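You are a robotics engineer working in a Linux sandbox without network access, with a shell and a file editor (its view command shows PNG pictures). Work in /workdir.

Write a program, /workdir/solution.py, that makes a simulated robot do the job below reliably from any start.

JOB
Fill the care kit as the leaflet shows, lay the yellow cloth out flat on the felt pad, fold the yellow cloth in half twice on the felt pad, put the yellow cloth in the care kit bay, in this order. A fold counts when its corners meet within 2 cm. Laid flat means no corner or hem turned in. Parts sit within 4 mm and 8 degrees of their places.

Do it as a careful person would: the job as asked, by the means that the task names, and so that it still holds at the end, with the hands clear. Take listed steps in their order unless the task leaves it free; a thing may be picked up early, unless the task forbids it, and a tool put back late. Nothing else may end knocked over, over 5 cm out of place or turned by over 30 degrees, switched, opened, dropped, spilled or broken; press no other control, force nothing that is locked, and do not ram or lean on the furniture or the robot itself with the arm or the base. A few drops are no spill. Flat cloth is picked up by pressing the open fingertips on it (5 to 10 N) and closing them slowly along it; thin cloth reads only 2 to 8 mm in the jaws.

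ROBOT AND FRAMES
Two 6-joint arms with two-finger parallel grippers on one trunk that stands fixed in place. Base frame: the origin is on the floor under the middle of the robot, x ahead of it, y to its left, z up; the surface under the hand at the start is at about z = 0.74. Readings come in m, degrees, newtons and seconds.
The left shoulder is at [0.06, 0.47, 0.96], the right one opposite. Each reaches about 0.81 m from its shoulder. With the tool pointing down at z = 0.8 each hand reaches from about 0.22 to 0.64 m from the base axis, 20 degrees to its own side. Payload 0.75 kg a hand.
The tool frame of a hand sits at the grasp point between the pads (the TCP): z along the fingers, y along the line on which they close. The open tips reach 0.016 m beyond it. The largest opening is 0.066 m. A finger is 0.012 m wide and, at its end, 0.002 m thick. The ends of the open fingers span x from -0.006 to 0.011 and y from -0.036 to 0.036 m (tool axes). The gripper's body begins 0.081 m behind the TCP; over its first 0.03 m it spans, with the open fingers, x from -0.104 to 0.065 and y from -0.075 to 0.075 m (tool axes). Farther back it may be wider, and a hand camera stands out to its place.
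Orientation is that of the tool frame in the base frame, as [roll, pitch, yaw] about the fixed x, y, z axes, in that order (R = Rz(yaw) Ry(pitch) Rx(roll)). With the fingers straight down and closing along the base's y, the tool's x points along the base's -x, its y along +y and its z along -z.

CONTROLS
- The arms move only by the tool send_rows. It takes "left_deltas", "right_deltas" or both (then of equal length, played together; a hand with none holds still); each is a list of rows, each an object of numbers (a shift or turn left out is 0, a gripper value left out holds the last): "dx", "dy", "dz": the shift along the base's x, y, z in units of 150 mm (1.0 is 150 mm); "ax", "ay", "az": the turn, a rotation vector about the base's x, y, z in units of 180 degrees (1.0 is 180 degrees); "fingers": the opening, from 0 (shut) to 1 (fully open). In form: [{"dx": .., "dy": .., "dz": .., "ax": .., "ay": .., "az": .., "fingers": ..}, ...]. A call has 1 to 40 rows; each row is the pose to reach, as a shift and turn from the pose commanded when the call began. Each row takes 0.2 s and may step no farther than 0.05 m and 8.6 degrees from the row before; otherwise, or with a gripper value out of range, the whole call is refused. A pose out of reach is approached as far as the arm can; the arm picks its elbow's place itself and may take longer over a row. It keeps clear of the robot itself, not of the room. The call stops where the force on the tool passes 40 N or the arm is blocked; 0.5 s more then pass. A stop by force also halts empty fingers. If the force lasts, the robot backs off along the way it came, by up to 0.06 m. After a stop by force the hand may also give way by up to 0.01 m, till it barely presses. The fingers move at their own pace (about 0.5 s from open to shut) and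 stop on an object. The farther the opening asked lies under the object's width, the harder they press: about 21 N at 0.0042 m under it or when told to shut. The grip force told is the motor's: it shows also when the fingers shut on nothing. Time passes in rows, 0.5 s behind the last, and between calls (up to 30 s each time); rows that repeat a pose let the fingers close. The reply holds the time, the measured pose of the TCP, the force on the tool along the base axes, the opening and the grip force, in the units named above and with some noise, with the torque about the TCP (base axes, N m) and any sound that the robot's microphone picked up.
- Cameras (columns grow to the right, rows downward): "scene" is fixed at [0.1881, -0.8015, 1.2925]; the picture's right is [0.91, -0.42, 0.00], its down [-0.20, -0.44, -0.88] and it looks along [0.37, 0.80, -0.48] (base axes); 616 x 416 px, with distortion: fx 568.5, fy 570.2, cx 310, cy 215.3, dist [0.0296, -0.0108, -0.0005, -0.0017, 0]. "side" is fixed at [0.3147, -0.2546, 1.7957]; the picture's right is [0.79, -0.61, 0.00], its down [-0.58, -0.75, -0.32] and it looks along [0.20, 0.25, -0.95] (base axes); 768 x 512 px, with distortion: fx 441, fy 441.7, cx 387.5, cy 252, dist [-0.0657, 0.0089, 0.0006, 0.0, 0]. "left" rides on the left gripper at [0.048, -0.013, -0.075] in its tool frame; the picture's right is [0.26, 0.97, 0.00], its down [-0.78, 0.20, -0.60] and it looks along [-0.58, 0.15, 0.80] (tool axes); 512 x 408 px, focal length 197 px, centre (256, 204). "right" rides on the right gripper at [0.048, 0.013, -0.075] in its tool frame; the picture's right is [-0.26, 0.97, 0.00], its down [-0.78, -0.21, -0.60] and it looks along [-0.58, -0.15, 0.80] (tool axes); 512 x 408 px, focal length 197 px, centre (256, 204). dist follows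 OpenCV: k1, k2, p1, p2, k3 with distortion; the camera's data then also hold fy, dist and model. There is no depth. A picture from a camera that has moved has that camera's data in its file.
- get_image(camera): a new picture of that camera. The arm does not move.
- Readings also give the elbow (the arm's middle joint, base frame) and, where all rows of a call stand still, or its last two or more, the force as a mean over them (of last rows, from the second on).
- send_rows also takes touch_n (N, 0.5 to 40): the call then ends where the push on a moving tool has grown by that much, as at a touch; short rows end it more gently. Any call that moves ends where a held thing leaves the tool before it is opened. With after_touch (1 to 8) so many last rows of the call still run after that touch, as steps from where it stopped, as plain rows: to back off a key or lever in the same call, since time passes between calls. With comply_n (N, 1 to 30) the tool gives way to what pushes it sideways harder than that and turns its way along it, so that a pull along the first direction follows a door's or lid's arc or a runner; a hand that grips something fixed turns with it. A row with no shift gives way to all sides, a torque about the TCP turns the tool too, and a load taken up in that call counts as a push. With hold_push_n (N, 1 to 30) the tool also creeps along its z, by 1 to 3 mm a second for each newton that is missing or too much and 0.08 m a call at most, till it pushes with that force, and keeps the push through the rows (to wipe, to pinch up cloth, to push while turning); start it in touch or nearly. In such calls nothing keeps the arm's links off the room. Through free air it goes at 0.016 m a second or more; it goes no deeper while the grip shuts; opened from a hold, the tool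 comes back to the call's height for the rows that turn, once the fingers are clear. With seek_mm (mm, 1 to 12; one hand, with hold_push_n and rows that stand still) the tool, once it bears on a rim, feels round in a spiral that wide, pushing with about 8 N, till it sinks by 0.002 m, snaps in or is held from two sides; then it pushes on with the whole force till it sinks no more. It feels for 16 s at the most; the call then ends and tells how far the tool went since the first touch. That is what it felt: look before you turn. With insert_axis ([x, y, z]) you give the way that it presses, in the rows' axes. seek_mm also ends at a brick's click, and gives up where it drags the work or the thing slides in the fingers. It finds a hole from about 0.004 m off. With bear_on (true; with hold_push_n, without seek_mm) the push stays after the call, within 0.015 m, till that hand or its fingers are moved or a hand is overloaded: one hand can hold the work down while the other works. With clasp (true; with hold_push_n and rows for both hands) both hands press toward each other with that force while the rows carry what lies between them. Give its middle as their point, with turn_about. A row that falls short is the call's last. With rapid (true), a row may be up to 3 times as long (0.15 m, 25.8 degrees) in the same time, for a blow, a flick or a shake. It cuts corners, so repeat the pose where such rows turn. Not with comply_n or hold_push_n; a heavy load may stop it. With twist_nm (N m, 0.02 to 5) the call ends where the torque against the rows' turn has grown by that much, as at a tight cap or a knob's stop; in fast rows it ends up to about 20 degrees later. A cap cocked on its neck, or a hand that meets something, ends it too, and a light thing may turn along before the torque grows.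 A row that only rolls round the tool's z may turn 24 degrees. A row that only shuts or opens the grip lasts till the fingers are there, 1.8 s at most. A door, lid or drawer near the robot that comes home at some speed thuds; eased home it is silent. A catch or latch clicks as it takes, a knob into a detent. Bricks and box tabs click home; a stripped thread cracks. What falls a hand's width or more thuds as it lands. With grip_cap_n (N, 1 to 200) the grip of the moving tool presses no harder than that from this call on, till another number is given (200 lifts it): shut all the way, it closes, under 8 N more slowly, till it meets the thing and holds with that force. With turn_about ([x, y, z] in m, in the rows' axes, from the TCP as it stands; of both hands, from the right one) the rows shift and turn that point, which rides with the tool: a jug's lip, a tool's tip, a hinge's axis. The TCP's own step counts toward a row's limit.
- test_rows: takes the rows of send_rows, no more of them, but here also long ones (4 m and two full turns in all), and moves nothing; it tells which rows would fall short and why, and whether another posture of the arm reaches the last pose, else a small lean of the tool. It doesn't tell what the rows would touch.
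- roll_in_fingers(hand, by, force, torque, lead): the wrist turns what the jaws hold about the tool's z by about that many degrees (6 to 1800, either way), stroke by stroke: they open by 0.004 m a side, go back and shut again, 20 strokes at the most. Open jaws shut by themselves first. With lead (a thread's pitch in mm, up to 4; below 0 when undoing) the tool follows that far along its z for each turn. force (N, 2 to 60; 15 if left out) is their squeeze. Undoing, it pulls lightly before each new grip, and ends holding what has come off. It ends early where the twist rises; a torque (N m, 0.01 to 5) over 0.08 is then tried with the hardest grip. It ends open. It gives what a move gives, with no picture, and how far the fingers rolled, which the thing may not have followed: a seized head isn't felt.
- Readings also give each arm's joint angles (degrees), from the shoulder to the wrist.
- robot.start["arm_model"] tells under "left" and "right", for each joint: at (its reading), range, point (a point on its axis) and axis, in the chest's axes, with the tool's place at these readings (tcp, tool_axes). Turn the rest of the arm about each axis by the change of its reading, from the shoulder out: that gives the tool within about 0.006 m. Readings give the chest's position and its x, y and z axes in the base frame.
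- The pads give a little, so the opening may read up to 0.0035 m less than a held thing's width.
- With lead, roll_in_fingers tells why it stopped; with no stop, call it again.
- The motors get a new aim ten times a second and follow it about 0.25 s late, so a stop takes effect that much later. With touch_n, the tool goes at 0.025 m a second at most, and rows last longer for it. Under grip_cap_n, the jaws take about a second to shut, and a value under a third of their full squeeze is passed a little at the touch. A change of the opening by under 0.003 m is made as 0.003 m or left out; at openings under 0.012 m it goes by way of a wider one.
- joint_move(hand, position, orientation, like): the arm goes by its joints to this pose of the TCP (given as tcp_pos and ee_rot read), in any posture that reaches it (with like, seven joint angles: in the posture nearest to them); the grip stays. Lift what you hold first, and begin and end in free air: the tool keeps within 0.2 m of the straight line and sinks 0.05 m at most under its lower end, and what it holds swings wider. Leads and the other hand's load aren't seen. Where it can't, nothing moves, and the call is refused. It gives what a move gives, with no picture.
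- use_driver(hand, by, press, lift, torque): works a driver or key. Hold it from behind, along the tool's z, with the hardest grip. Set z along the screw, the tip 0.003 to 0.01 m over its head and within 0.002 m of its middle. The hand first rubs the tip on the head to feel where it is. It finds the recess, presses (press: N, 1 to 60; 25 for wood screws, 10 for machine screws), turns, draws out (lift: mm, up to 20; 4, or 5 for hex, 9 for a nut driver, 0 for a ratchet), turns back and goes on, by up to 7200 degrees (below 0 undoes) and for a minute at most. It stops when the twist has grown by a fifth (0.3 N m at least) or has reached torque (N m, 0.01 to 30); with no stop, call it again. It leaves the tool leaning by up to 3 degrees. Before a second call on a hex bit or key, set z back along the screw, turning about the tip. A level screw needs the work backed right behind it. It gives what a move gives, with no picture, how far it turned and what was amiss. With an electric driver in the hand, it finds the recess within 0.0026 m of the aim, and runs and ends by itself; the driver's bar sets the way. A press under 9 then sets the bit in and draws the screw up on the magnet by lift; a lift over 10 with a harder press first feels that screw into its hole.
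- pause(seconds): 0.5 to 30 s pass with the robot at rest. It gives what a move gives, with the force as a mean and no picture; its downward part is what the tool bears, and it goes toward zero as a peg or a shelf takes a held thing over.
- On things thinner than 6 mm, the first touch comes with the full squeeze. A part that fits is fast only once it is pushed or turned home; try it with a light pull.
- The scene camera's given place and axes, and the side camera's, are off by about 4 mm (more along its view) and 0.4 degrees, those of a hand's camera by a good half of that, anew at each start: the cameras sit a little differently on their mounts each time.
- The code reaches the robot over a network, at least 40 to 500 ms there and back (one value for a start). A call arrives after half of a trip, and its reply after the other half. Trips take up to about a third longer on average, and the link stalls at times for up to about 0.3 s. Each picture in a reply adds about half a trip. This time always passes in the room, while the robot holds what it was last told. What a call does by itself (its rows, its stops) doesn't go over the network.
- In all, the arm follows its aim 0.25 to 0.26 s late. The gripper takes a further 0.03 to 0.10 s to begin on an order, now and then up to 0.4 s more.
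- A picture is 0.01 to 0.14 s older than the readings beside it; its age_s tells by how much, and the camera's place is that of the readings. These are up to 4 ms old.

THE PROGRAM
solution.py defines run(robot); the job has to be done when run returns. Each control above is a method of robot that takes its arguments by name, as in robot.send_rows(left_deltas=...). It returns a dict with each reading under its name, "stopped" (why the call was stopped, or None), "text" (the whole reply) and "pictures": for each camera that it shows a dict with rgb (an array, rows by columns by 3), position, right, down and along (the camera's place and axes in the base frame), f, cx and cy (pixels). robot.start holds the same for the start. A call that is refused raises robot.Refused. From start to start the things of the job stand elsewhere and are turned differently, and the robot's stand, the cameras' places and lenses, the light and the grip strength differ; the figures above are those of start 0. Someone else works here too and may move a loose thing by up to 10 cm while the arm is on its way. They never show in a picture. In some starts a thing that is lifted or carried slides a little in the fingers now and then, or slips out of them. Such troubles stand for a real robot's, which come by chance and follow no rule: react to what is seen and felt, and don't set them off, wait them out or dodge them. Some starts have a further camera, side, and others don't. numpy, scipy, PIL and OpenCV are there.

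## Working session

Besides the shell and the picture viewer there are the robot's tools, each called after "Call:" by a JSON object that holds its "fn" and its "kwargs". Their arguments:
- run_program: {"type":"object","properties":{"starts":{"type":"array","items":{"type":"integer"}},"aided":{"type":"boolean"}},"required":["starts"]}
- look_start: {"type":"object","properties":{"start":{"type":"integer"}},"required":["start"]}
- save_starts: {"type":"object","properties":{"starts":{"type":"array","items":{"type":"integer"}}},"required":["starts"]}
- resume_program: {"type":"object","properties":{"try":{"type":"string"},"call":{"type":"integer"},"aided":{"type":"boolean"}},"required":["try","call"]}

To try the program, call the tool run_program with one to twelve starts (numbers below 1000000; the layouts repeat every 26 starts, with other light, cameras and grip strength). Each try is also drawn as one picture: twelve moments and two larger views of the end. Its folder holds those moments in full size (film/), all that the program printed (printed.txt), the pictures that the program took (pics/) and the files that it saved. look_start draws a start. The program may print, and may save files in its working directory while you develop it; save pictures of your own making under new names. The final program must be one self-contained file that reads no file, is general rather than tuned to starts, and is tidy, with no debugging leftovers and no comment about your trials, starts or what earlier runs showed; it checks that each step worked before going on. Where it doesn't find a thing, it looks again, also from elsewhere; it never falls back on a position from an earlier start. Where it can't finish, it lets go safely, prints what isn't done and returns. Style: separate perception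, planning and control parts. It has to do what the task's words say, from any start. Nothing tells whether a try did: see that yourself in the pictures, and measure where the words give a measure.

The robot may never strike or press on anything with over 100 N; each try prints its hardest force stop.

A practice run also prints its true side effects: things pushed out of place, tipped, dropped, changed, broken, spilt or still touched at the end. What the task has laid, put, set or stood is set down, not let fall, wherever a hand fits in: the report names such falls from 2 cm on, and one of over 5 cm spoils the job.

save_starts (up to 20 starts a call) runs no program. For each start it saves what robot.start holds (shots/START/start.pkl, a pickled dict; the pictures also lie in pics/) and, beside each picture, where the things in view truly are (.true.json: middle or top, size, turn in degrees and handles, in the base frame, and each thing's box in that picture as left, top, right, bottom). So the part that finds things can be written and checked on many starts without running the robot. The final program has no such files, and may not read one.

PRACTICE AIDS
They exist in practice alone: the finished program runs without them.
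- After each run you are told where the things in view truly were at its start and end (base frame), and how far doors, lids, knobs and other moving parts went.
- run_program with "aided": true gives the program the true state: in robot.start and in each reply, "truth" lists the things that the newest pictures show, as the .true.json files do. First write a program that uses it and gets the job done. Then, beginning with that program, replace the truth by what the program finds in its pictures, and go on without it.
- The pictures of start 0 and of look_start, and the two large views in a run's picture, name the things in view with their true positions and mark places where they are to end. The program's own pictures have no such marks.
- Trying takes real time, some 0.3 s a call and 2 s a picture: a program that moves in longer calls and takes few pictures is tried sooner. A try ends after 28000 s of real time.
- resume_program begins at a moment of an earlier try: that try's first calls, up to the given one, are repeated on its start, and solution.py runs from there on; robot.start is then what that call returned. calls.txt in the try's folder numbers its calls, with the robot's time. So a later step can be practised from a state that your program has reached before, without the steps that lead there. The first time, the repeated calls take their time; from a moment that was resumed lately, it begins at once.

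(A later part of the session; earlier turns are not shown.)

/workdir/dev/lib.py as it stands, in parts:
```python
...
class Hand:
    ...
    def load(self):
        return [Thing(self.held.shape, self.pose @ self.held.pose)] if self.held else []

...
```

View /workdir/view/a.png

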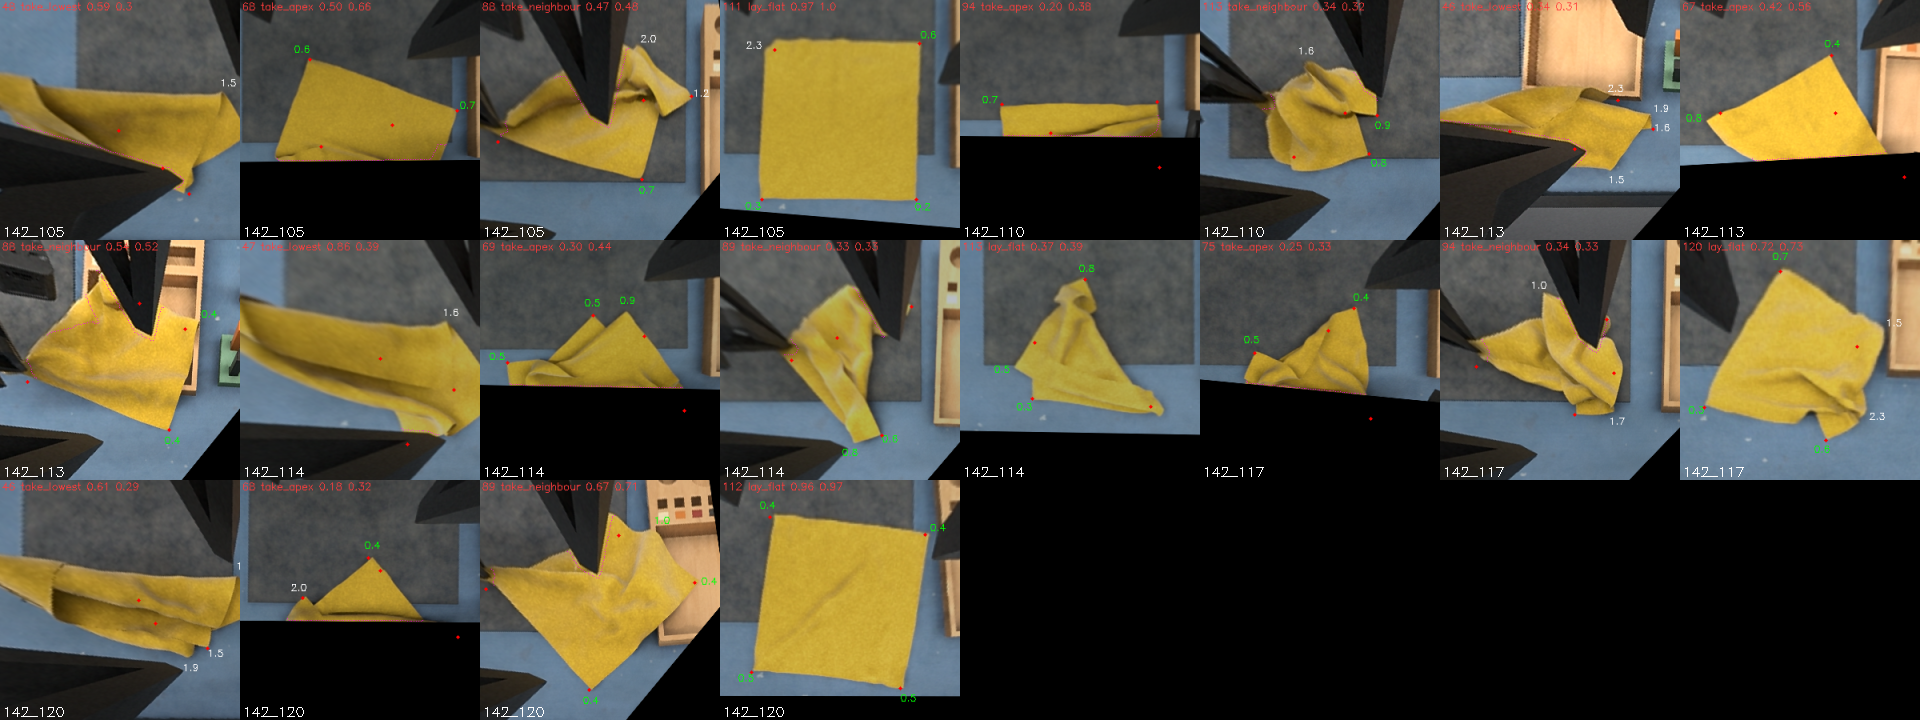

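```bash
cd /workdir; for s in 110 114 115 117; do echo == $s; grep -E "^lane|  tip|choose|pinch|MISHAP|take_" runs/142_start$s/log.txt | cut -c1-150 | head -16; done; cat dev/src/f_job.py
```

```text
== 110
  choose 0.1 [[24.0, 52.0, 65.0, -2.0, 64.0, -62.0]]
  pinch left None [-63, 35, -5] [-0.0, -1.0, 4.0] gap 0.0084
[41] t=66 take_lowest
lane [ 0.3  -0.02  0.74] 82 0.3
MISHAP the cloth is not in the fingers
  choose 0.0 [[38.0, 45.0, 79.0, 0.0, 56.0, -48.0]]
  pinch left None [-13, -7, -16] [4.0, 2.0, 3.0] gap 0.0048
[57] t=100 take_lowest
lane [ 0.3  -0.02  0.74] 82 0.3
  tip [ 0.14 -0.02 -0.  ] 1.7 False
  tip [ 0.17 -0.02 -0.  ] 2.3 False
lane [ 0.3  -0.02  0.74] 82 0.3
  tip [ 0.05 -0.02 -0.  ] 3.5 False
  choose 6.6 [[60.0, 54.0, 73.0, 33.0, 23.0, 131.0]]
  pinch right None [28, 48, -19] [-1.0, 3.0, 4.0] gap 0.0043
[81] t=157 take_apex
== 114
  choose 0.2 [[13.0, 47.0, 75.0, -2.0, 58.0, -76.0]]
  pinch left None [-38, 21, -8] [1.0, -1.0, 3.0] gap 0.0018
[41] t=71 take_lowest
lane [0.29 0.   0.74] 77 11.5
  tip [ 0.07 -0.03 -0.  ] 0.5 False
  choose 6.5 [[66.0, 59.0, 63.0, -11.0, 19.0, 14.0]]
  pinch right None [5, -33, -7] [1.0, 2.0, 5.0] gap 0.0018
[55] t=106 take_apex
lane [0.304 0.217 0.743] 0 0.5
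lane [0.304 0.247 0.743] 0 0.2
  choose 2.8 [[34.0, 30.0, 110.0, 0.0, 40.0, -135.0]]
  pinch left 0.3 [27, 1, -19] [2.0, 0.0, 2.0] gap 0.0024
[78] t=157 take_neighbour
lane [0.384 0.047 0.743] 55 4.7
lane [0.384 0.047 0.743] 55 4.9
  choose 9.2 [[69.0, 67.0, 51.0, -29.0, 14.0, 34.0]]
== 115
  choose 0.2 [[19.0, 51.0, 68.0, -2.0, 62.0, -68.0]]
  pinch left None [-54, 2, -10] [1.0, -2.0, 3.0] gap 0.001
MISHAP the cloth is not in the fingers
  choose 0.4 [[19.0, 52.0, 65.0, -4.0, 63.0, -83.0]]
  pinch left None [-43, -6, -5] [2.0, -1.0, 4.0] gap 0.0019
[55] t=101 take_lowest
lane [ 0.31 -0.01  0.74] 82 0.3
MISHAP the cloth is not in the fingers
  choose 0.0 [[38.0, 43.0, 84.0, 0.0, 53.0, -46.0]]
  pinch left None [-12, 0, -4] [3.0, -1.0, 7.0] gap 0.0061
[70] t=138 take_lowest
lane [ 0.31 -0.01  0.74] 82 0.3
  tip [ 0.19 -0.05 -0.  ] 1.6 False
  tip [ 0.21 -0.04 -0.  ] 1.0 False
lane [ 0.31 -0.01  0.74] 82 0.3
  tip [ 0.09  0.01 -0.  ] 2.1 False
== 117
  choose 0.2 [[18.0, 62.0, 46.0, -2.0, 73.0, -70.0]]
  pinch left None [-55, 28, -6] [2.0, 0.0, 3.0] gap 0.006
[42] t=72 take_lowest
lane [ 0.3  -0.02  0.74] 82 0.3
  tip [0.09 0.03 0.  ] 0.9 False
  choose 2.2 [[67.0, 59.0, 61.0, 21.0, 27.0, -32.0]]
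  pinch right None [-5, 43, -36] [4.0, 1.0, 6.0] gap 0.0
  pinch right None [-6, 29, -35] [-0.0, 3.0, 6.0] gap 0.0026
[64] t=125 take_apex
lane [0.357 0.163 0.743] 0 0.5
lane [0.377 0.183 0.743] -5 0.4
  choose 4.2 [[38.0, 61.0, 46.0, -0.0, 72.0, 4.0]]
  pinch left 0.2 [18, -15, -19] [0.0, 1.0, 1.0] gap 0.0024
[83] t=166 take_neighbour
lane [0.406 0.033 0.743] 55 0.9
lane [0.406 0.033 0.743] 55 0.9


# ======================================================================================
# The job: getting about, and the survey
# ======================================================================================


class Job:
    """The two arms and the scene, shared by the work on the parts and on the cloth."""

    def __init__(self, robot):
        self.link = Link(robot)
        self.calibration = Calibration(("left", "right"), Scene.LANDMARKS)
        self.left, self.right = self.arms = [Arm(self.link, hand, self.calibration) for hand in ("left", "right")]
        self.scene = Scene(self.link, self.calibration)
        self.parked = set()

    @property
    def clock(self):
        return self.link.readings["clock"]

    def other(self, arm):
        return self.left if arm is self.right else self.right

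    def obstacles(self, arm):
        return self.scene.others() + [Limb(self.other(arm))]

    def travel(self, arm, posture, gap=None):
        """Swings an arm to a posture, and sets its opening. The other one makes way if it has to, and can.

        A waist that has turned inward lags by its backlash till it is eased."""
        other = self.other(arm)
        if other.gap > 0.02 and clearance(arm.kin, np.linspace(arm.posture, posture, 12)[3:], OPENING, [Limb(other)]).min() < 0.01:
            self.park(other)
        self.parked.discard(arm)
        inward = posture[0] > arm.posture[0] + 2 * DEG
        for stop in route(arm.kin, arm.posture, posture, self.obstacles(arm), arm.held):
            arm.swing(stop)
        if inward or (gap is not None and abs(gap - arm.gap) > 0.0015):
            arm.grip(gap)

    def park(self, arm):
        if arm not in self.parked:
            pose = Pose(tool_rotation(0, 15 * DEG), np.array([0.38, arm.kin.shoulder[1], 1.0]))
            for stop in route(arm.kin, arm.posture, arm.posture_for(pose, Kinematics.EASY), self.obstacles(arm), arm.held):
                arm.swing(stop)
            self.parked.add(arm)

    def look_at(self, arm, target, distance, turn=0, lean=5, alone=True):
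        if alone:
            self.park(self.other(arm))
        posture = viewpoint(arm, np.array(target), distance, turn * DEG, lean * DEG, self.obstacles(arm))
        if posture is None:
            raise Mishap("there is no place to look from")
        self.travel(arm, posture, None if arm.held else OPENING)
        return self.look(arm)

    def look(self, arm):
        """A view past what the hand holds."""
        view = self.scene.look(arm)
        for part in arm.load:
            view.paint(view.clear, part.pose.apply(part.shape.corners), 0, margin=4)
        return view

    def find_landmark(self, name, arm, targets):
        for turn, target in itertools.product((0, 40), targets):
            if self.scene.find_landmark(name, arm, self.look_at(arm, [*target, TABLE], 0.38, turn)):
                return self.scene.things[name].pose.p
        raise Mishap(f"the {name} is not found")

    def find_tray(self):
        """Makes sure of the tray's place, and looks for it if it is no longer there."""
        known = self.scene.things.get("tray")
        if not known or not self.look_at(self.right, known.pose.p, 0.34).registered["tray"]:
            targets = [known.pose.p[:2]] if known else []
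            tray = self.find_landmark("tray", self.right, targets + [(0.53, -0.08), (0.5, 0.1), (0.55, -0.3)])
            self.look_at(self.right, tray, 0.28, 60, 0)
        return self.scene.things["tray"].pose.p

    def survey(self):
        """Finds the tray, the pad and the leaflet, and calibrates each arm by views of them from unlike postures."""
        self.find_tray()
        for arm, *view in ((self.right, 0.30, -50, 20), (self.right, 0.33, 0, 40), (self.left, 0.32, 0, 15), (self.left, 0.30, -40, 35)):
            if self.look_at(arm, self.scene.things["tray"].pose.p, *view).registered["tray"] is False:
                self.find_tray()
        y = self.scene.things["tray"].pose.p[1]
        pad = self.find_landmark("pad", self.left, [(0.55, y + 0.32), (0.55, 0.4), (0.5, 0.15)])
        views = [self.look_at(self.left, pad, *view) for view in ((0.30, 60, 0), (0.30, -60, 10), (0.33, 20, 30))]
        self.scene.find("leaflet", views + [self.look_at(self.right, [0.66, pad[1] - 0.3, TABLE], 0.33, 10, 20)])


# ======================================================================================
# The job: the parts
# ======================================================================================


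class KitWork:
    """Brings the parts into their pockets, by one step at a time that the state of things asks for."""

    def __init__(self, job):
        self.job, self.scene, self.arms = job, job.scene, job.arms
        self.unsure = True              # whether things may have moved since they were looked for
        self.missed = set()             # the parts that have once not been where they were seen
        self.strays = set()             # the parts that no longer stand as they were put out
        self.pulled = np.zeros(3)       # how far the tray has been drawn in
        self.grasp = self.nominal = self.relay = None
        self.deliveries = 0

    @property
    def tray(self):
        return self.scene.things["tray"].pose

    @property
    def missing(self):
        return [part for part in PARTS if part.name not in self.scene.riders]

    @property
    def loose(self):
        return self.scene.others("tray", *self.scene.riders)

    @property
    def holder(self):
        return next((arm for arm in self.arms if arm.held), None)

    def fill(self):
        """Takes the parts in the leaflet's order. One that can't be brought in is tried again after the others."""
        for _ in range(3):
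            for part in self.missing:
                for turn in range(24):
                    if part not in self.missing or (turn > 14 and not self.holder):
                        break
                    self.attempt(self.step, part)
                if self.holder:
                    raise Mishap(f"the {part.name} can't be put down")
            for _ in range(3):
                if np.linalg.norm(self.pulled) > 0.04:
                    self.attempt(self.push_tray_back)
            self.attempt(self.inspect)
            if not self.missing:
                break

    def attempt(self, action, *arguments):
        try:
            action(*arguments)
        except Mishap as mishap:
            LOG("MISHAP", mishap)
            self.unsure = True
            for arm in self.arms:
                if arm.lost:
                    arm.held = None
                    LOG("  lost at", arm.pose.p.round(3))
                with suppress(Mishap):
                    if lowest(arm.pose, arm.held) < CLEAR_HEIGHT - 0.01:
                        arm.rise()

    def step(self, part):
        if self.unsure:
            self.look_around(part)
        elif self.holder:
            self.deliver(part)
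        elif part.name not in self.scene.things:
            raise Mishap(f"the {part.name} is not found")
        elif (shift := plan_tray_shift(self.arms, self.missing, self.tray, self.loose)).any():
            self.shift_tray(shift)
        else:
            self.pick(part)

    # ---- looking

    def look_around(self, wanted):
        """Finds the tray and the loose things anew. A wanted part that isn't where the parts were put out is sought all over."""
        job, scene = self.job, self.scene
        x, y, _ = job.find_tray()
        views = [job.look_at(job.right, [x + ahead, y + aside, TABLE], 0.30, turn)
                 for ahead, aside, turn in ((-0.07, -0.2, 0), (0.1, -0.15, 50), (0.15, -0.22, 0), (0.18, -0.04, 0))]
        parts = [part for part in self.missing if not (self.holder and part is wanted)]
        for part in parts:
            scene.things.pop(part.name, None)
        tidy = [part for part in parts if part.name not in self.strays]
        sticks = [part for part in tidy if part.swatch]
        if scene.find("stick block", views) and sticks:
            block = scene.things["stick block"].middle
            scene.find_sticks(sticks, [job.look_at(job.right, block, 0.2, 0, 0), job.look_at(job.right, block, 0.2, 70, 0)])
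        scene.find_apart([part.name for part in tidy if not part.swatch], views)
        for part in parts:
            if part.name not in scene.things:
                scene.find(part.name, views, fallen=True)
        for arm, ahead, aside in ((job.right, 0, 0), (job.right, -0.2, -0.05), (job.right, -0.05, -0.38), (job.right, 0.2, 0),
                                  (job.left, -0.1, 0.2), (job.left, 0.1, 0.3)):
            if wanted in parts and wanted.name not in scene.things:
                scene.find(wanted.name, [job.look_at(arm, [x + ahead, y + aside, TABLE], 0.28, turn) for turn in (0, 50)], fallen=True)
        self.unsure = False

    def look_down(self, arm):
        """Makes sure, before a hand goes down, that the things in sight have not been moved."""
        view = self.job.look(arm)
        names = [name for name, thing in self.scene.things.items()
                 if name not in ("pad", "leaflet") and self.scene.from_tray(thing.middle) > 0]
        moved = [name for name in names if self.scene.misses(view, name)] + ["tray"] * (view.registered["tray"] is False)
        if moved:
            raise Mishap(f"the {moved[0]} is no longer where it was")

    def inspect(self):
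        """Looks, from two sides if need be, whether the parts stand in their pockets. One that doesn't is missing again."""
        self.job.find_tray()
        doubtful = list(self.scene.riders)
        for turn in (0, 50):
            if doubtful:
                view = self.job.look_at(self.job.right, self.tray.apply([0.09, 0, TRAY_HEIGHT]), 0.22, turn, 15)
                doubtful = [name for name in doubtful if not self.scene.stands(name, view)]
        for name in doubtful:
            LOG("  NOT SEATED", name)
            del self.scene.riders[name]
            self.strays.add(name)

    def check_hold(self, arm, afresh=False):
        if arm.lost:
            raise Mishap("the part has slipped out of the fingers")
        arm.held = self.scene.fit_held(arm, self.scene.look(arm), afresh)

    # ---- carrying

    def approach(self, arm, pose, near, gap=None):
        self.job.park(self.job.other(arm))
        self.job.travel(arm, arm.posture_for(aloft(arm, pose), near), gap)
        self.look_down(arm)

    def pick(self, part):
        planned = self.scene.things[part.name].pose
        plan = plan_carry(self.arms, part, planned, self.tray @ part.seat, self.scene.others(part.name))
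        if plan is None:
            raise Mishap(f"no way is found to take the {part.name} to its pocket")
        (grasp, self.relay), self.deliveries = plan, 0
        LOG("pick", part.name, grasp.arm.hand, *grasp.hold[1:], round(grasp.cost, 1), self.relay and self.relay.p.round(2))
        arm, self.grasp, self.nominal = grasp.arm, grasp, grasp.tool.inverse() @ planned
        hover = hover_pose(arm.kin, grasp, self.scene.others())
        self.approach(arm, hover, grasp.posture, grasp.gap)
        arm.glide(hover)
        if not self.scene.refine(part.name, self.scene.look(arm)):
            (self.strays if part.name in self.missed else self.missed).add(part.name)
            raise Mishap(f"the {part.name} is no longer where it was")
        tool = self.scene.things[part.name].pose @ self.nominal.inverse()
        arm.glide(tool.raised(0.02), tool, pace=0.015)
        arm.settle(tool, PADS, tolerance=0.0008, tries=2)
        arm.grip(0)
        LOG(f"  gripped {arm.gap * 1000:.1f} of {grasp.width * 1000:.1f}")
        if abs(arm.gap - grasp.width + 0.0015) > 0.003:
            arm.grip(grasp.gap)
            raise Mishap(f"the {part.name} is not in the fingers")
        turn, shift = tool.step_to(arm.pose).reshape(2, 3) @ tool.R
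        arm.held = Thing(part.shape, Pose(rot_exp(turn * [1, 1, 0]), shift * [1, 0, 1]).inverse() @ self.nominal)
        del self.scene.things[part.name]
        self.strays.add(part.name)
        arm.rise()
        self.check_hold(arm, afresh=True)

    def deliver(self, part):
        """Puts the held part in its pocket; else, or if that has failed before, it is stood on the table."""
        things, self.deliveries = self.scene.others(), self.deliveries + 1
        if self.relay:
            place = self.deliveries == 1 and plan_place(self.grasp, part, [self.relay], things, PICK_SPARE)
        elif place := self.deliveries < 3 and plan_place(self.grasp, part, [self.tray @ part.seat], things, PLACE_SPARE):
            return self.insert(part, place)
        place = place or plan_place(self.grasp, part, free_spots([self.holder], part, things, 6), things, PICK_SPARE)
        if not place:
            raise Mishap(f"there is no room to put the {part.name} down")
        self.stand(part, place)

    def stand(self, part, grasp):
        arm, spot = grasp.arm, grasp.tool @ self.nominal
        LOG("  stand", spot.p.round(3))
        self.approach(arm, spot @ arm.held.pose.inverse(), grasp.posture)
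        self.check_hold(arm)
        tool = spot @ arm.held.pose.inverse()
        arm.glide(tool.raised(0.02), tool.raised(0.008))
        arm.glide(tool.raised(-0.002), pace=0.004)
        self.let_go(arm, grasp)
        self.scene.put(part.name, spot)

    def let_go(self, arm, grasp):
        if arm.lost:
            raise Mishap("the part has slipped out of the fingers")
        arm.grip(grasp.gap)
        arm.held = None
        arm.rise()

    def insert(self, part, grasp):
        """Feels for the pocket by light touches round where it is seen, and lowers the part to its floor."""
        arm, depth = grasp.arm, TRAY_HEIGHT - part.pocket.bottom
        seat = self.tray.inverse() @ grasp.tool @ self.nominal

        def tool(height, aside=0.0):
            return (self.tray @ seat).shifted(UP * (depth + height) + aside) @ arm.held.pose.inverse()

        def sunk():
            return TABLE + TRAY_HEIGHT - arm.load[0].pose.p[2]

        self.approach(arm, tool(0), grasp.posture)
        self.check_hold(arm)
        for touches in (range(4), range(4, 10), range(10, 16)):
            arm.glide(tool(0.02))
            self.check_hold(arm)
            for touch in touches:
                aside = 0.0008 * np.sqrt(touch) * heading_vector(2.4 * touch)
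                arm.glide(tool(0.004, aside), pace=0.01)
                arm.settle(tool(0.003, aside), arm.held.pose.p)
                before = self.foot(arm, seat); touch or PEEK(arm, part)
                arm.glide(tool(-0.005, aside), pace=0.004)
                LOG("  touch", touch, before[:2], self.foot(arm, seat)[:2], round(sunk() * 1000, 1))
                if sunk() > 0.002:
                    arm.glide(tool(-depth - 0.0005), pace=0.004)
                    LOG("  floor", self.foot(arm, seat))
                if sunk() > max(0.006, depth - 0.006) or arm.lost:
                    return self.leave_in_tray(part, grasp, seat)
        raise Mishap(f"the {part.name} doesn't go into its pocket")

    def leave_in_tray(self, part, grasp, seat):
        self.job.calibration.loosen("tray", [0.2 * DEG, 0.0007, 0.0007])
        grasp.arm.grip(grasp.gap)
        grasp.arm.held = None
        grasp.arm.rise()
        self.scene.riders[part.name] = seat
        if not self.scene.stands(part.name, self.scene.look(grasp.arm)):
            self.inspect()

    def foot(self, arm, seat):
        return ((self.tray.local((arm.pose @ arm.held.pose).p) - seat.p) * 1000).round(1)

    # ---- sliding the tray

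    def push_tray_back(self):
        self.job.find_tray()
        shift = unit(self.pulled) * 0.015 - self.pulled
        if tray_can_slide(self.tray, shift, self.loose):
            self.shift_tray(shift)

    def shift_tray(self, shift):
        """Takes the tray by its near wall, in line with its middle, and slides it."""
        before, things = self.tray, self.scene.others("tray", "pad")
        way = before.R.T @ shift
        wall = nip([-0.146, np.clip(-0.16 * way[1] / way[0], -0.055, 0.055), TRAY_HEIGHT / 2], 0)
        ends = [before @ wall, (before @ wall).shifted(shift)]
        options = [(cost, arm, posture) for arm in self.arms
                   for posture, cost in zip(*scoop_options(arm.kin, farthest(arm.kin, ends), things, 0, skews=[0]))]
        if not options:
            raise Mishap("the tray is out of reach")
        _, arm, posture = min(options, key=lambda option: option[0])
        LOG("shift", shift.round(3), arm.hand, (posture / DEG).round())
        R = arm.kin.forward(posture).R
        self.approach(arm, Pose(R, ends[0].p - R @ TIPS), posture, 0.035)
        tool = Pose(R, (self.tray @ wall).p - R @ TIPS)
        arm.glide(tool.raised(0.025), tool, pace=0.015)
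        arm.settle(tool, TIPS, tolerance=0.001, tries=2)
        try:
            arm.grip(0)
            LOG("  wall", arm.gap)
            if not 0.003 < arm.gap < 0.011:
                raise Mishap("the tray is not in the fingers")
            arm.glide(tool.shifted(shift), pace=0.006)
        finally:
            arm.grip(0.03)
        arm.rise()
        self.job.calibration.place("tray", before.shifted(shift))
        self.job.find_tray()
        self.pulled += self.tray.p - before.p
        LOG("  moved", ((self.tray.p - before.p) * 1000).round(), round((self.tray.yaw - before.yaw) / DEG, 1))


def PEEK(arm, part):
    pass
```

```bash
cd /workdir/dev; cat off.py rec.py | head -90; cat > t.py <<'EOF'
import pickle,sys,numpy as np
for run,a,b in (('142_start115',34,62),('142_start110',36,48)):
    L=pickle.load(open(f'/workdir/runs/{run}/log.pkl','rb'))
    print(type(L),len(L),L[5].keys() if isinstance(L[5],dict) else L[5][:1])
    break
EOF
python t.py
```

```text
"""offline views of a logged run (development only)"""
import sys; sys.path.insert(0,'/workdir/dev')
import pickle,glob,numpy as np,lib,ck
from lib import *
class Fake:
    Refused=Exception
    def __init__(s,start): s.start=start; s.truth={}; s.n=0
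def job(run,n=None):
    D=pickle.load(open(f'/workdir/runs/{run}/log.pkl','rb'))
    ns=sorted(int(f.split('_')[-1][:-4]) for f in glob.glob(f'/workdir/runs/{run}/ck_*.pkl'))
    k=ns[-1] if n is None else ([m for m in ns if m<=n] or ns[:1])[-1]
    return ck.load(Fake(D['start']),run,k),D['log']
def view(J,e):
    J.link.readings=e['read']; arm=J.left if e['cam']=='left' else J.right
    v=View(e['pic'],arm.camera,arm.gain); v.hide_fingers(arm.pose,arm.gap); return v
def K(e): return np.array(e['truth']['yellow cloth']['own_corners'])
"""recording wrapper round the robot (development only)"""
import pickle,time,numpy as np
MODEL=pickle.load(open('/workdir/shots/0/start.pkl','rb'))['arm_model']
class Rec:
    def __init__(s,robot):
        s._r=robot; s.Refused=robot.Refused; s.start=robot.start; s.log=[]; s.n=0; s.truth={}; s.last={k:v for k,v in robot.start.items() if k!='pictures'}; s.t0=time.time(); s.tag=''
        s._t(robot.start)
    def _t(s,r):
        for t in r.get('truth') or []: s.truth[t['name']]=t
    def __getattr__(s,name):
        f=getattr(s._r,name)
        def g(**kw):
            s.n+=1; r=f(**kw); s._t(r)
            if name=='get_image':
                c=kw['camera']; s.log.append(dict(cam=c,pic=r['pictures'][c],read=s.last,truth=dict(s.truth),tag=s.tag,n=s.n))
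            else: s.last={k:v for k,v in r.items() if k not in('pictures','truth')}
            return r
        return g
    def done(s,**extra):
        pickle.dump(dict(start=s.start,log=s.log,**extra),open('log.pkl','wb')); print('real',round(time.time()-s.t0),'sim',s.last['clock'],'calls',s.n,'pics',len(s.log))Traceback (most recent call last):
  File "/workdir/dev/t.py", line 4, in <module>
    print(type(L),len(L),L[5].keys() if isinstance(L[5],dict) else L[5][:1])
                                                   ~^^^
KeyError: 5
```

```bash
cd /workdir; sed -n 330,664p dev/src/c_perception.py
```

```text
    def landmark(self, name):
        yaw, x, y = self.state[self.at[name]]
        return upright(x, y, TABLE, yaw)

    def loosen(self, key, spread, kept=1.0):
        at = self.at[key]
        self.state[at] *= kept
        self.doubt[at] *= kept
        self.doubt[:, at] *= kept
        self.doubt[at, at] += np.diag(np.square(spread))

    def place(self, name, pose):
        self.loosen(name, self.LOOSE, kept=0)
        self.state[self.at[name]] = pose.yaw, pose.p[0], pose.p[1]

    def moved(self, hand, angle):
        kept = np.exp(-angle / (40 * DEG))
        self.loosen((hand, "play"), self.SPREADS["play"] * np.sqrt(1 - kept ** 2), kept)

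    def effects(self, eye, pose, landmark=None):
        """How each unknown moves a thing in the sight of a hand's camera; without a landmark, the hand itself."""
        axes, points, R, _ = eye.kin.chain(eye.posture)
        J = np.zeros((6, len(self.state)))
        J[:, self.at[eye.hand, "seat"]] = -freedom(pose, R.T, R.T, pivot=eye.camera.p)
        if landmark:
            joints = -np.vstack([axes.T, np.cross(axes, pose.p - points).T])
            J[:, self.at[eye.hand, "offsets"]] = J[:, self.at[eye.hand, "play"]] = joints
            J[:, self.at[landmark]] = sliding(pose, 1, 1)
        return J

    def basis(self, J):
        return np.linalg.cholesky(J @ self.doubt @ J.T + 1e-12 * np.eye(6))

    def learn(self, J, step, doubt=None):
        gain = self.doubt @ np.linalg.solve(self.basis(J), J).T
        self.state += gain @ step
        if doubt is not None:
            self.doubt -= gain @ (np.eye(6) - doubt) @ gain.T


class Hand:
    """Where a hand and its camera truly are, by its readings and the calibration. `held` is a part in the tool's frame."""

    held = None

    def __init__(self, link, hand, calibration):
        start = link.robot.start
        self.link, self.hand, self.calibration = link, hand, calibration
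        self.kin = Kinematics(start["arm_model"][hand], np.array(start["chest position"]))
        self.mount = self._read_pose().inverse() @ camera_pose(start["pictures"][hand])
        self.gain, self.seated = None, False
        self.last_look = self.joints

    def _read_pose(self):
        readings = self.link.readings
        rotation = Rotation.from_euler("xyz", readings[self.hand + "_ee_rot"], degrees=True)
        return Pose(rotation.as_matrix(), np.array(readings[self.hand + "_tcp_pos"]))

    @property
    def joints(self):
        """The joint readings, sharpened by the finer reading of the tool's place."""
        q = np.array(self.link.readings[self.hand + "_joint angles"])[Kinematics.JOINTS] * DEG
        weights = np.repeat([1 / (0.1 * DEG), 1 / 0.00015], 3)
        A = np.vstack([self.kin.jacobian(q) * weights[:, None], np.eye(6) / (0.04 * DEG)])
        b = np.r_[self.kin.forward(q).step_to(self._read_pose()) * weights, np.zeros(6)]
        return q + np.linalg.lstsq(A, b, rcond=None)[0]

    @property
    def offsets(self):
        return self.calibration.offsets(self.hand)

    @property
    def posture(self):
        return self.joints + self.offsets

    @property
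    def pose(self):
        return self.kin.forward(self.posture)

    @property
    def seat(self):
        return self.mount.nudged(self.calibration.seat(self.hand))

    @property
    def camera(self):
        return self.pose @ self.seat

    @property
    def gap(self):
        return self.link.readings[self.hand + "_finger_gap"]

    @property
    def load(self):
        return [Thing(self.held.shape, self.pose @ self.held.pose)] if self.held else []

    def look(self):
        picture = self.link.picture(self.hand)
        self.calibration.moved(self.hand, np.abs(self.joints - self.last_look).max())
        self.last_look = self.joints
        if self.gain is None:
            self.gain = table_gain(picture["rgb"])
        view = View(picture, self.camera, self.gain)
        view.hide_fingers(self.pose, self.gap)
        return view

    def register_fingers(self, view):
        """Finds the camera's seat from a picture of the open fingers. Tells whether they were made out."""
        mirror = [1, np.sign(self.mount.p[1]), 1]
        outline = Outline.join([Outline.of_lines(edge * mirror, 0.001) for edge in FINGER_EDGES])
        view.clear[:] = 1
        for last in (False, True):
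            J = self.calibration.effects(self, self.pose)
            fit = fit_outline(view, outline, self.pose, self.calibration.basis(J), noise=1.2)
            if fit.support > 0.7:
                self.calibration.learn(J, fit.step, fit.doubt if last else None)
                view.pose = self.camera
        view.hide_fingers(self.pose, self.gap)
        return fit.support > 0.7

    def register(self, view, name, others):
        """Corrects the calibration, and the view's pose with it, by a landmark.

        Tells whether that was where it should be, or None if too little of it is in sight."""
        before, found = self.calibration.state.copy(), None
        J = self.calibration.effects(self, self.calibration.landmark(name), name)
        rough = np.linalg.norm(self.calibration.basis(J)[3:]) > 0.006
        for stage in ("colours", "outline", "last")[0 if rough else 2:]:
            thing = Thing(SHAPES[name], self.calibration.landmark(name))
            J = self.calibration.effects(self, thing.pose, name)
            basis, (outline, share) = self.calibration.basis(J), visible_outline(view, thing, others)
            if len(outline.points) < 50 or share < (0.4 if rough or name == "pad" else 0):
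                break
            if stage == "colours":
                step = climb(lambda R, p, _: colour_match(view, thing.shape, R, p, 3)[0], thing.pose, 1.5 * basis) * 1.5
            elif stage == "outline":
                step = fit_edges(view, outline, thing.pose, basis, seek_edges(view, outline, thing.pose, basis / 2) / 2).step
            else:
                fit = fit_outline(view, outline, thing.pose, basis)
                step, found = fit.step, fit.support > (0.78 if rough else 0.68) and fit.step @ fit.step < 30
                if len(outline.points) < 90 and (not found or step @ step > 12):
                    found = None
                LOG(f"   reg {self.hand} {name} r{int(rough)} sup {fit.support:.2f} n {fit.count} chi {step @ step:.1f}") if not found or step @ step > 10 or fit.support < .8 else 0
            self.calibration.learn(J, step, fit.doubt if found else None)
            view.pose = self.camera
        if not found:
            self.calibration.state = before
            view.pose = self.camera
        return found


def LOG(*words):
    print(*words, file=open("log.txt", "a"))


class Scene:
    """Where the things are believed to be. `riders` are the parts in the tray, with their poses in its frame."""

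    LANDMARKS = ("tray", "pad")
    GROUNDS = ("tray", "pad", "stick block")

    def __init__(self, link, calibration):
        self.link, self.calibration = link, calibration
        self.things, self.riders = {}, {}
        self.table_edge = None

    def others(self, *names):
        return [thing for name, thing in self.things.items() if name not in names]

    def put(self, name, pose):
        self.things[name] = Thing(SHAPES[name], pose)

    def ground(self, points):
        """The points dropped onto the table, the pad or the floor of the bay."""
        height = TABLE
        for name, area, level in (("pad", PAD.solids[0], FELT), ("tray", BAY, TABLE + BAY.bottom)):
            within = np.abs(self.things[name].pose.local(points)[..., :2] - area.centre) < area.half
            height = np.where(within.all(-1), level, height)
        return np.concatenate([points[..., :2], height[..., None]], -1)

    def surface(self, points):
        """The points dropped onto the ground or the top of the tray."""
        dropped = self.ground(points)
        dropped[(self.from_tray(points) < 0) & (dropped[..., 2] == TABLE), 2] += TRAY_HEIGHT
        return dropped

    def from_tray(self, points):
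        """How far points lie outside of the tray's outline."""
        return (np.abs(self.things["tray"].pose.local(points)[..., :2]) - TRAY.solids[0].half).max(-1)

    def from_pad_edge(self, points):
        beyond = np.abs(self.things["pad"].pose.local(points)[..., :2]) - PAD.solids[0].half
        return np.abs(beyond.max(-1))

    def _follow_landmarks(self):
        for name in self.things.keys() & self.LANDMARKS:
            self.put(name, self.calibration.landmark(name))
        for name, pose in self.riders.items():
            self.put(name, self.things["tray"].pose @ pose)

    def _expect(self, views, name, covered=True):
        covers = [thing for other, thing in self.things.items() if other not in (name, *self.GROUNDS)]
        for view in views:
            view.expect([self.things[ground] for ground in self.GROUNDS if ground != name and ground in self.things],
                        covers if covered else [])

    def _register(self, hand, view, name):
        """Where a landmark isn't quite where it should be, it is tried whether it has been nudged."""
        found = hand.register(view, name, self.others(name) + hand.load)
        if found is False and name == "tray":
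            doubt = self.calibration.doubt.copy()
            self.calibration.loosen(name, [DEG, 0.004, 0.004])
            found = bool(hand.register(view, name, self.others(name) + hand.load))
            LOG("   nudged?", found)
            self.calibration.doubt = self.calibration.doubt if found else doubt
        return found

    def fixed_view(self):
        picture = self.link.picture("scene")
        return View(picture, camera_pose(picture), table_gain(picture["rgb"]))

    def look(self, hand):
        """A picture from a hand, its pose corrected by the landmarks in it."""
        view = hand.look()
        if not hand.seated and hand.gap > OPENING - 0.002:
            hand.seated = hand.register_fingers(view)
        clear, view.registered = view.clear, {}
        cloth = cv2.morphologyEx((view.yellowness(np.inf) > 0.3).astype(np.uint8), cv2.MORPH_OPEN, np.ones((7, 7)))
        view.clear = clear * (1 - cv2.dilate(cloth, np.ones((13, 13))))
        for name in self.LANDMARKS:
            if name in self.things:
                self._expect([view], name)
                view.registered[name] = self._register(hand, view, name)
        view.clear = clear
        self._follow_landmarks()
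        return view

    def find_landmark(self, name, hand, view):
        """Looks for the tray or the pad anywhere in a hand's view. Tells whether it was found."""
        views, before = [view, self.fixed_view()], self.calibration.landmark(name)
        self._expect(views, name, covered=False)
        pose = search(views, SHAPES[name], [STANDING], range(-60, 91, 30)).pose
        for turn in (0, np.pi, np.pi / 2):
            self.calibration.place(name, pose @ upright(0, 0, 0, turn))
            riders = [Thing(SHAPES[rider], self.calibration.landmark("tray") @ seat) for rider, seat in self.riders.items()]
            if hand.register(view, name, self.others(name, *self.riders) + riders):
                self.put(name, pose)
                self._follow_landmarks()
                return True
        self.calibration.place(name, before)
        return False

    def find(self, name, views, fallen=False):
        """Looks for a loose thing anywhere; a fallen one may lie, and on the tray too. Tells how well it shows, if at all."""
        self.things.pop(name, None)
        shape = SHAPES[name]
        self._expect(views, name)
        rest, turns = (LEAFLET_REST, [0]) if shape is LEAFLET else (STANDING, [0] if shape.round else range(0, 180, 30))
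        found = [search(views, shape, [rest], turns, self.surface if fallen else None)]
        found += [search(views, shape, [rest], range(0, 360, 30), self.surface) for rest in shape.rests() if fallen]
        scores = [colour_score(views, shape, thing.pose.R[None], thing.pose.p[None])[0] for thing in found]
        evidence, pixels = colour_support(views, found[np.argmax(scores)])
        LOG(f"   find {name} {np.round(scores, 1)} {found[np.argmax(scores)].middle.round(3)} {evidence:.1f} {pixels:.0f}")
        if evidence < 1.8 or pixels < 150:
            return 0
        self.things[name] = found[np.argmax(scores)]
        return evidence

    def find_apart(self, names, views):
        """Looks for things that stand, the plainest first, so that none is taken for another."""
        shown = {}
        for name in names:
            shown[name] = self.find(name, views)
            self.things.pop(name, None)
        for name in sorted(names, key=lambda name: -shown[name]):
            self.find(name, views)

    def find_sticks(self, sticks, views):
        """Tells sticks apart, in the holes of their block."""
        self._expect(views, "stick block", covered=False)
        block = self.things["stick block"]
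        block = self.things["stick block"] = fit_colours(views, block, sliding(block.pose, 0.004, 4 * DEG))
        self._expect(views, None, covered=False)
        holes = block.pose.apply(STICK_HOLES)
        scores = np.array([colour_score(views, stick.shape, block.pose.R[None], holes) for stick in sticks]).reshape(-1, 4)
        for row, hole in zip(*linear_sum_assignment(-scores)):
            LOG(f"   stick {sticks[row].name} {scores[row].round(1)}")
            self.put(sticks[row].name, Pose(block.pose.R, holes[hole]))

    def misses(self, view, name):
        """Whether a view shows that a thing is not where it is believed to be."""
        self._expect([view], name)
        evidence, pixels = colour_support([view], self.things[name])
        if pixels > 250 and evidence < 1:
            LOG(f"   weak {name} {evidence:.1f} {pixels:.0f}")
        return pixels > 250 and evidence < -1.2

    def refine(self, name, view):
        """Fits a thing anew to a close view. Tells whether it was there."""
        thing, others = self.things[name], self.others(name)
        self._expect([view], name, covered=False)
        turn = 1e-4 if thing.shape.round and thing.pose.R[2, 2] ** 2 > 0.5 else 3 * DEG
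        on_tray = self.from_tray(thing.middle) < 0
        tilt = 5 * DEG if on_tray else 1e-4
        basis = freedom(thing.pose, np.diag([tilt, tilt, turn]), np.diag([0.003, 0.003, 0.0003]), thing.middle)
        fits = [fit_outline(view, visible_outline(view, start, others)[0], start.pose, basis)
                for start in (thing, fit_colours([view], thing, basis[:, 2:5] * 1.5))]
        fit = max(fits, key=lambda fit: fit.support)
        evidence, pixels = colour_support([view], Thing(thing.shape, fit.pose))
        LOG(f"   refine {[(round(float(f.support), 2), ((f.pose.p - thing.pose.p) * 1000).round(1).tolist()) for f in fits]} n {fit.count} col {evidence:.1f} {pixels:.0f}")
        if (evidence < 0.8 and not on_tray) or fit.support < 0.3:
            return False
        self.put(name, fit.pose)
        return True

    def stands(self, name, view):
        """Whether a part in the tray is seen to stand where it belongs, as far as it is in sight."""
        thing = self.things[name]
        outline = visible_outline(view, thing, self.others(name, "tray"))[0]
        outline = outline.where(thing.pose.apply(outline.points)[:, 2] > TABLE + TRAY_HEIGHT + 0.002)
        play = freedom(thing.pose, np.eye(3) * 1.2 * DEG, np.diag([0.0008, 0.0008, 0.0004]))
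        support = fit_outline(view, outline, thing.pose, play).support
        LOG(f"   stands {name} {support:.2f} {len(outline.points)}") if support < 0.6 else 0
        return len(outline.points) < 15 or support > 0.45

    def fit_held(self, hand, view, afresh):
        """How a part sits in the fingers. Unless it is fitted afresh, only a plain slide changes the belief."""
        tool, (part,) = hand.pose, hand.load
        x, y, z = tool.R.T
        fits = []
        for turn, shift in ((0.1 * DEG, 0.0001), (1 * DEG, 0.001), (6 * DEG, 0.005)):
            basis = freedom(part.pose, [y * turn, x * 0.6 * DEG, z * 0.6 * DEG], [x * shift, z * shift, y * 0.0005], tool.apply(PADS))
            fits.append(fit_outline(view, visible_outline(view, part)[0], part.pose, basis, noise=1.5))
        LOG(f"   held {[(round(float(f.support), 2), (hand.held.pose.step_to(tool.inverse() @ f.pose) * [57, 57, 57, 1000, 1000, 1000]).round(1).tolist()) for f in fits[1:]]} stay {fits[0].support:.2f} n {fits[0].count}")
        choice = np.argmax([fit.support - handicap for fit, handicap in zip(fits, (1 if afresh else -0.1, 0, 0.08))])
        return Thing(part.shape, tool.inverse() @ fits[choice].pose) if choice and fits[choice].support > 0.3 else hand.held
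```

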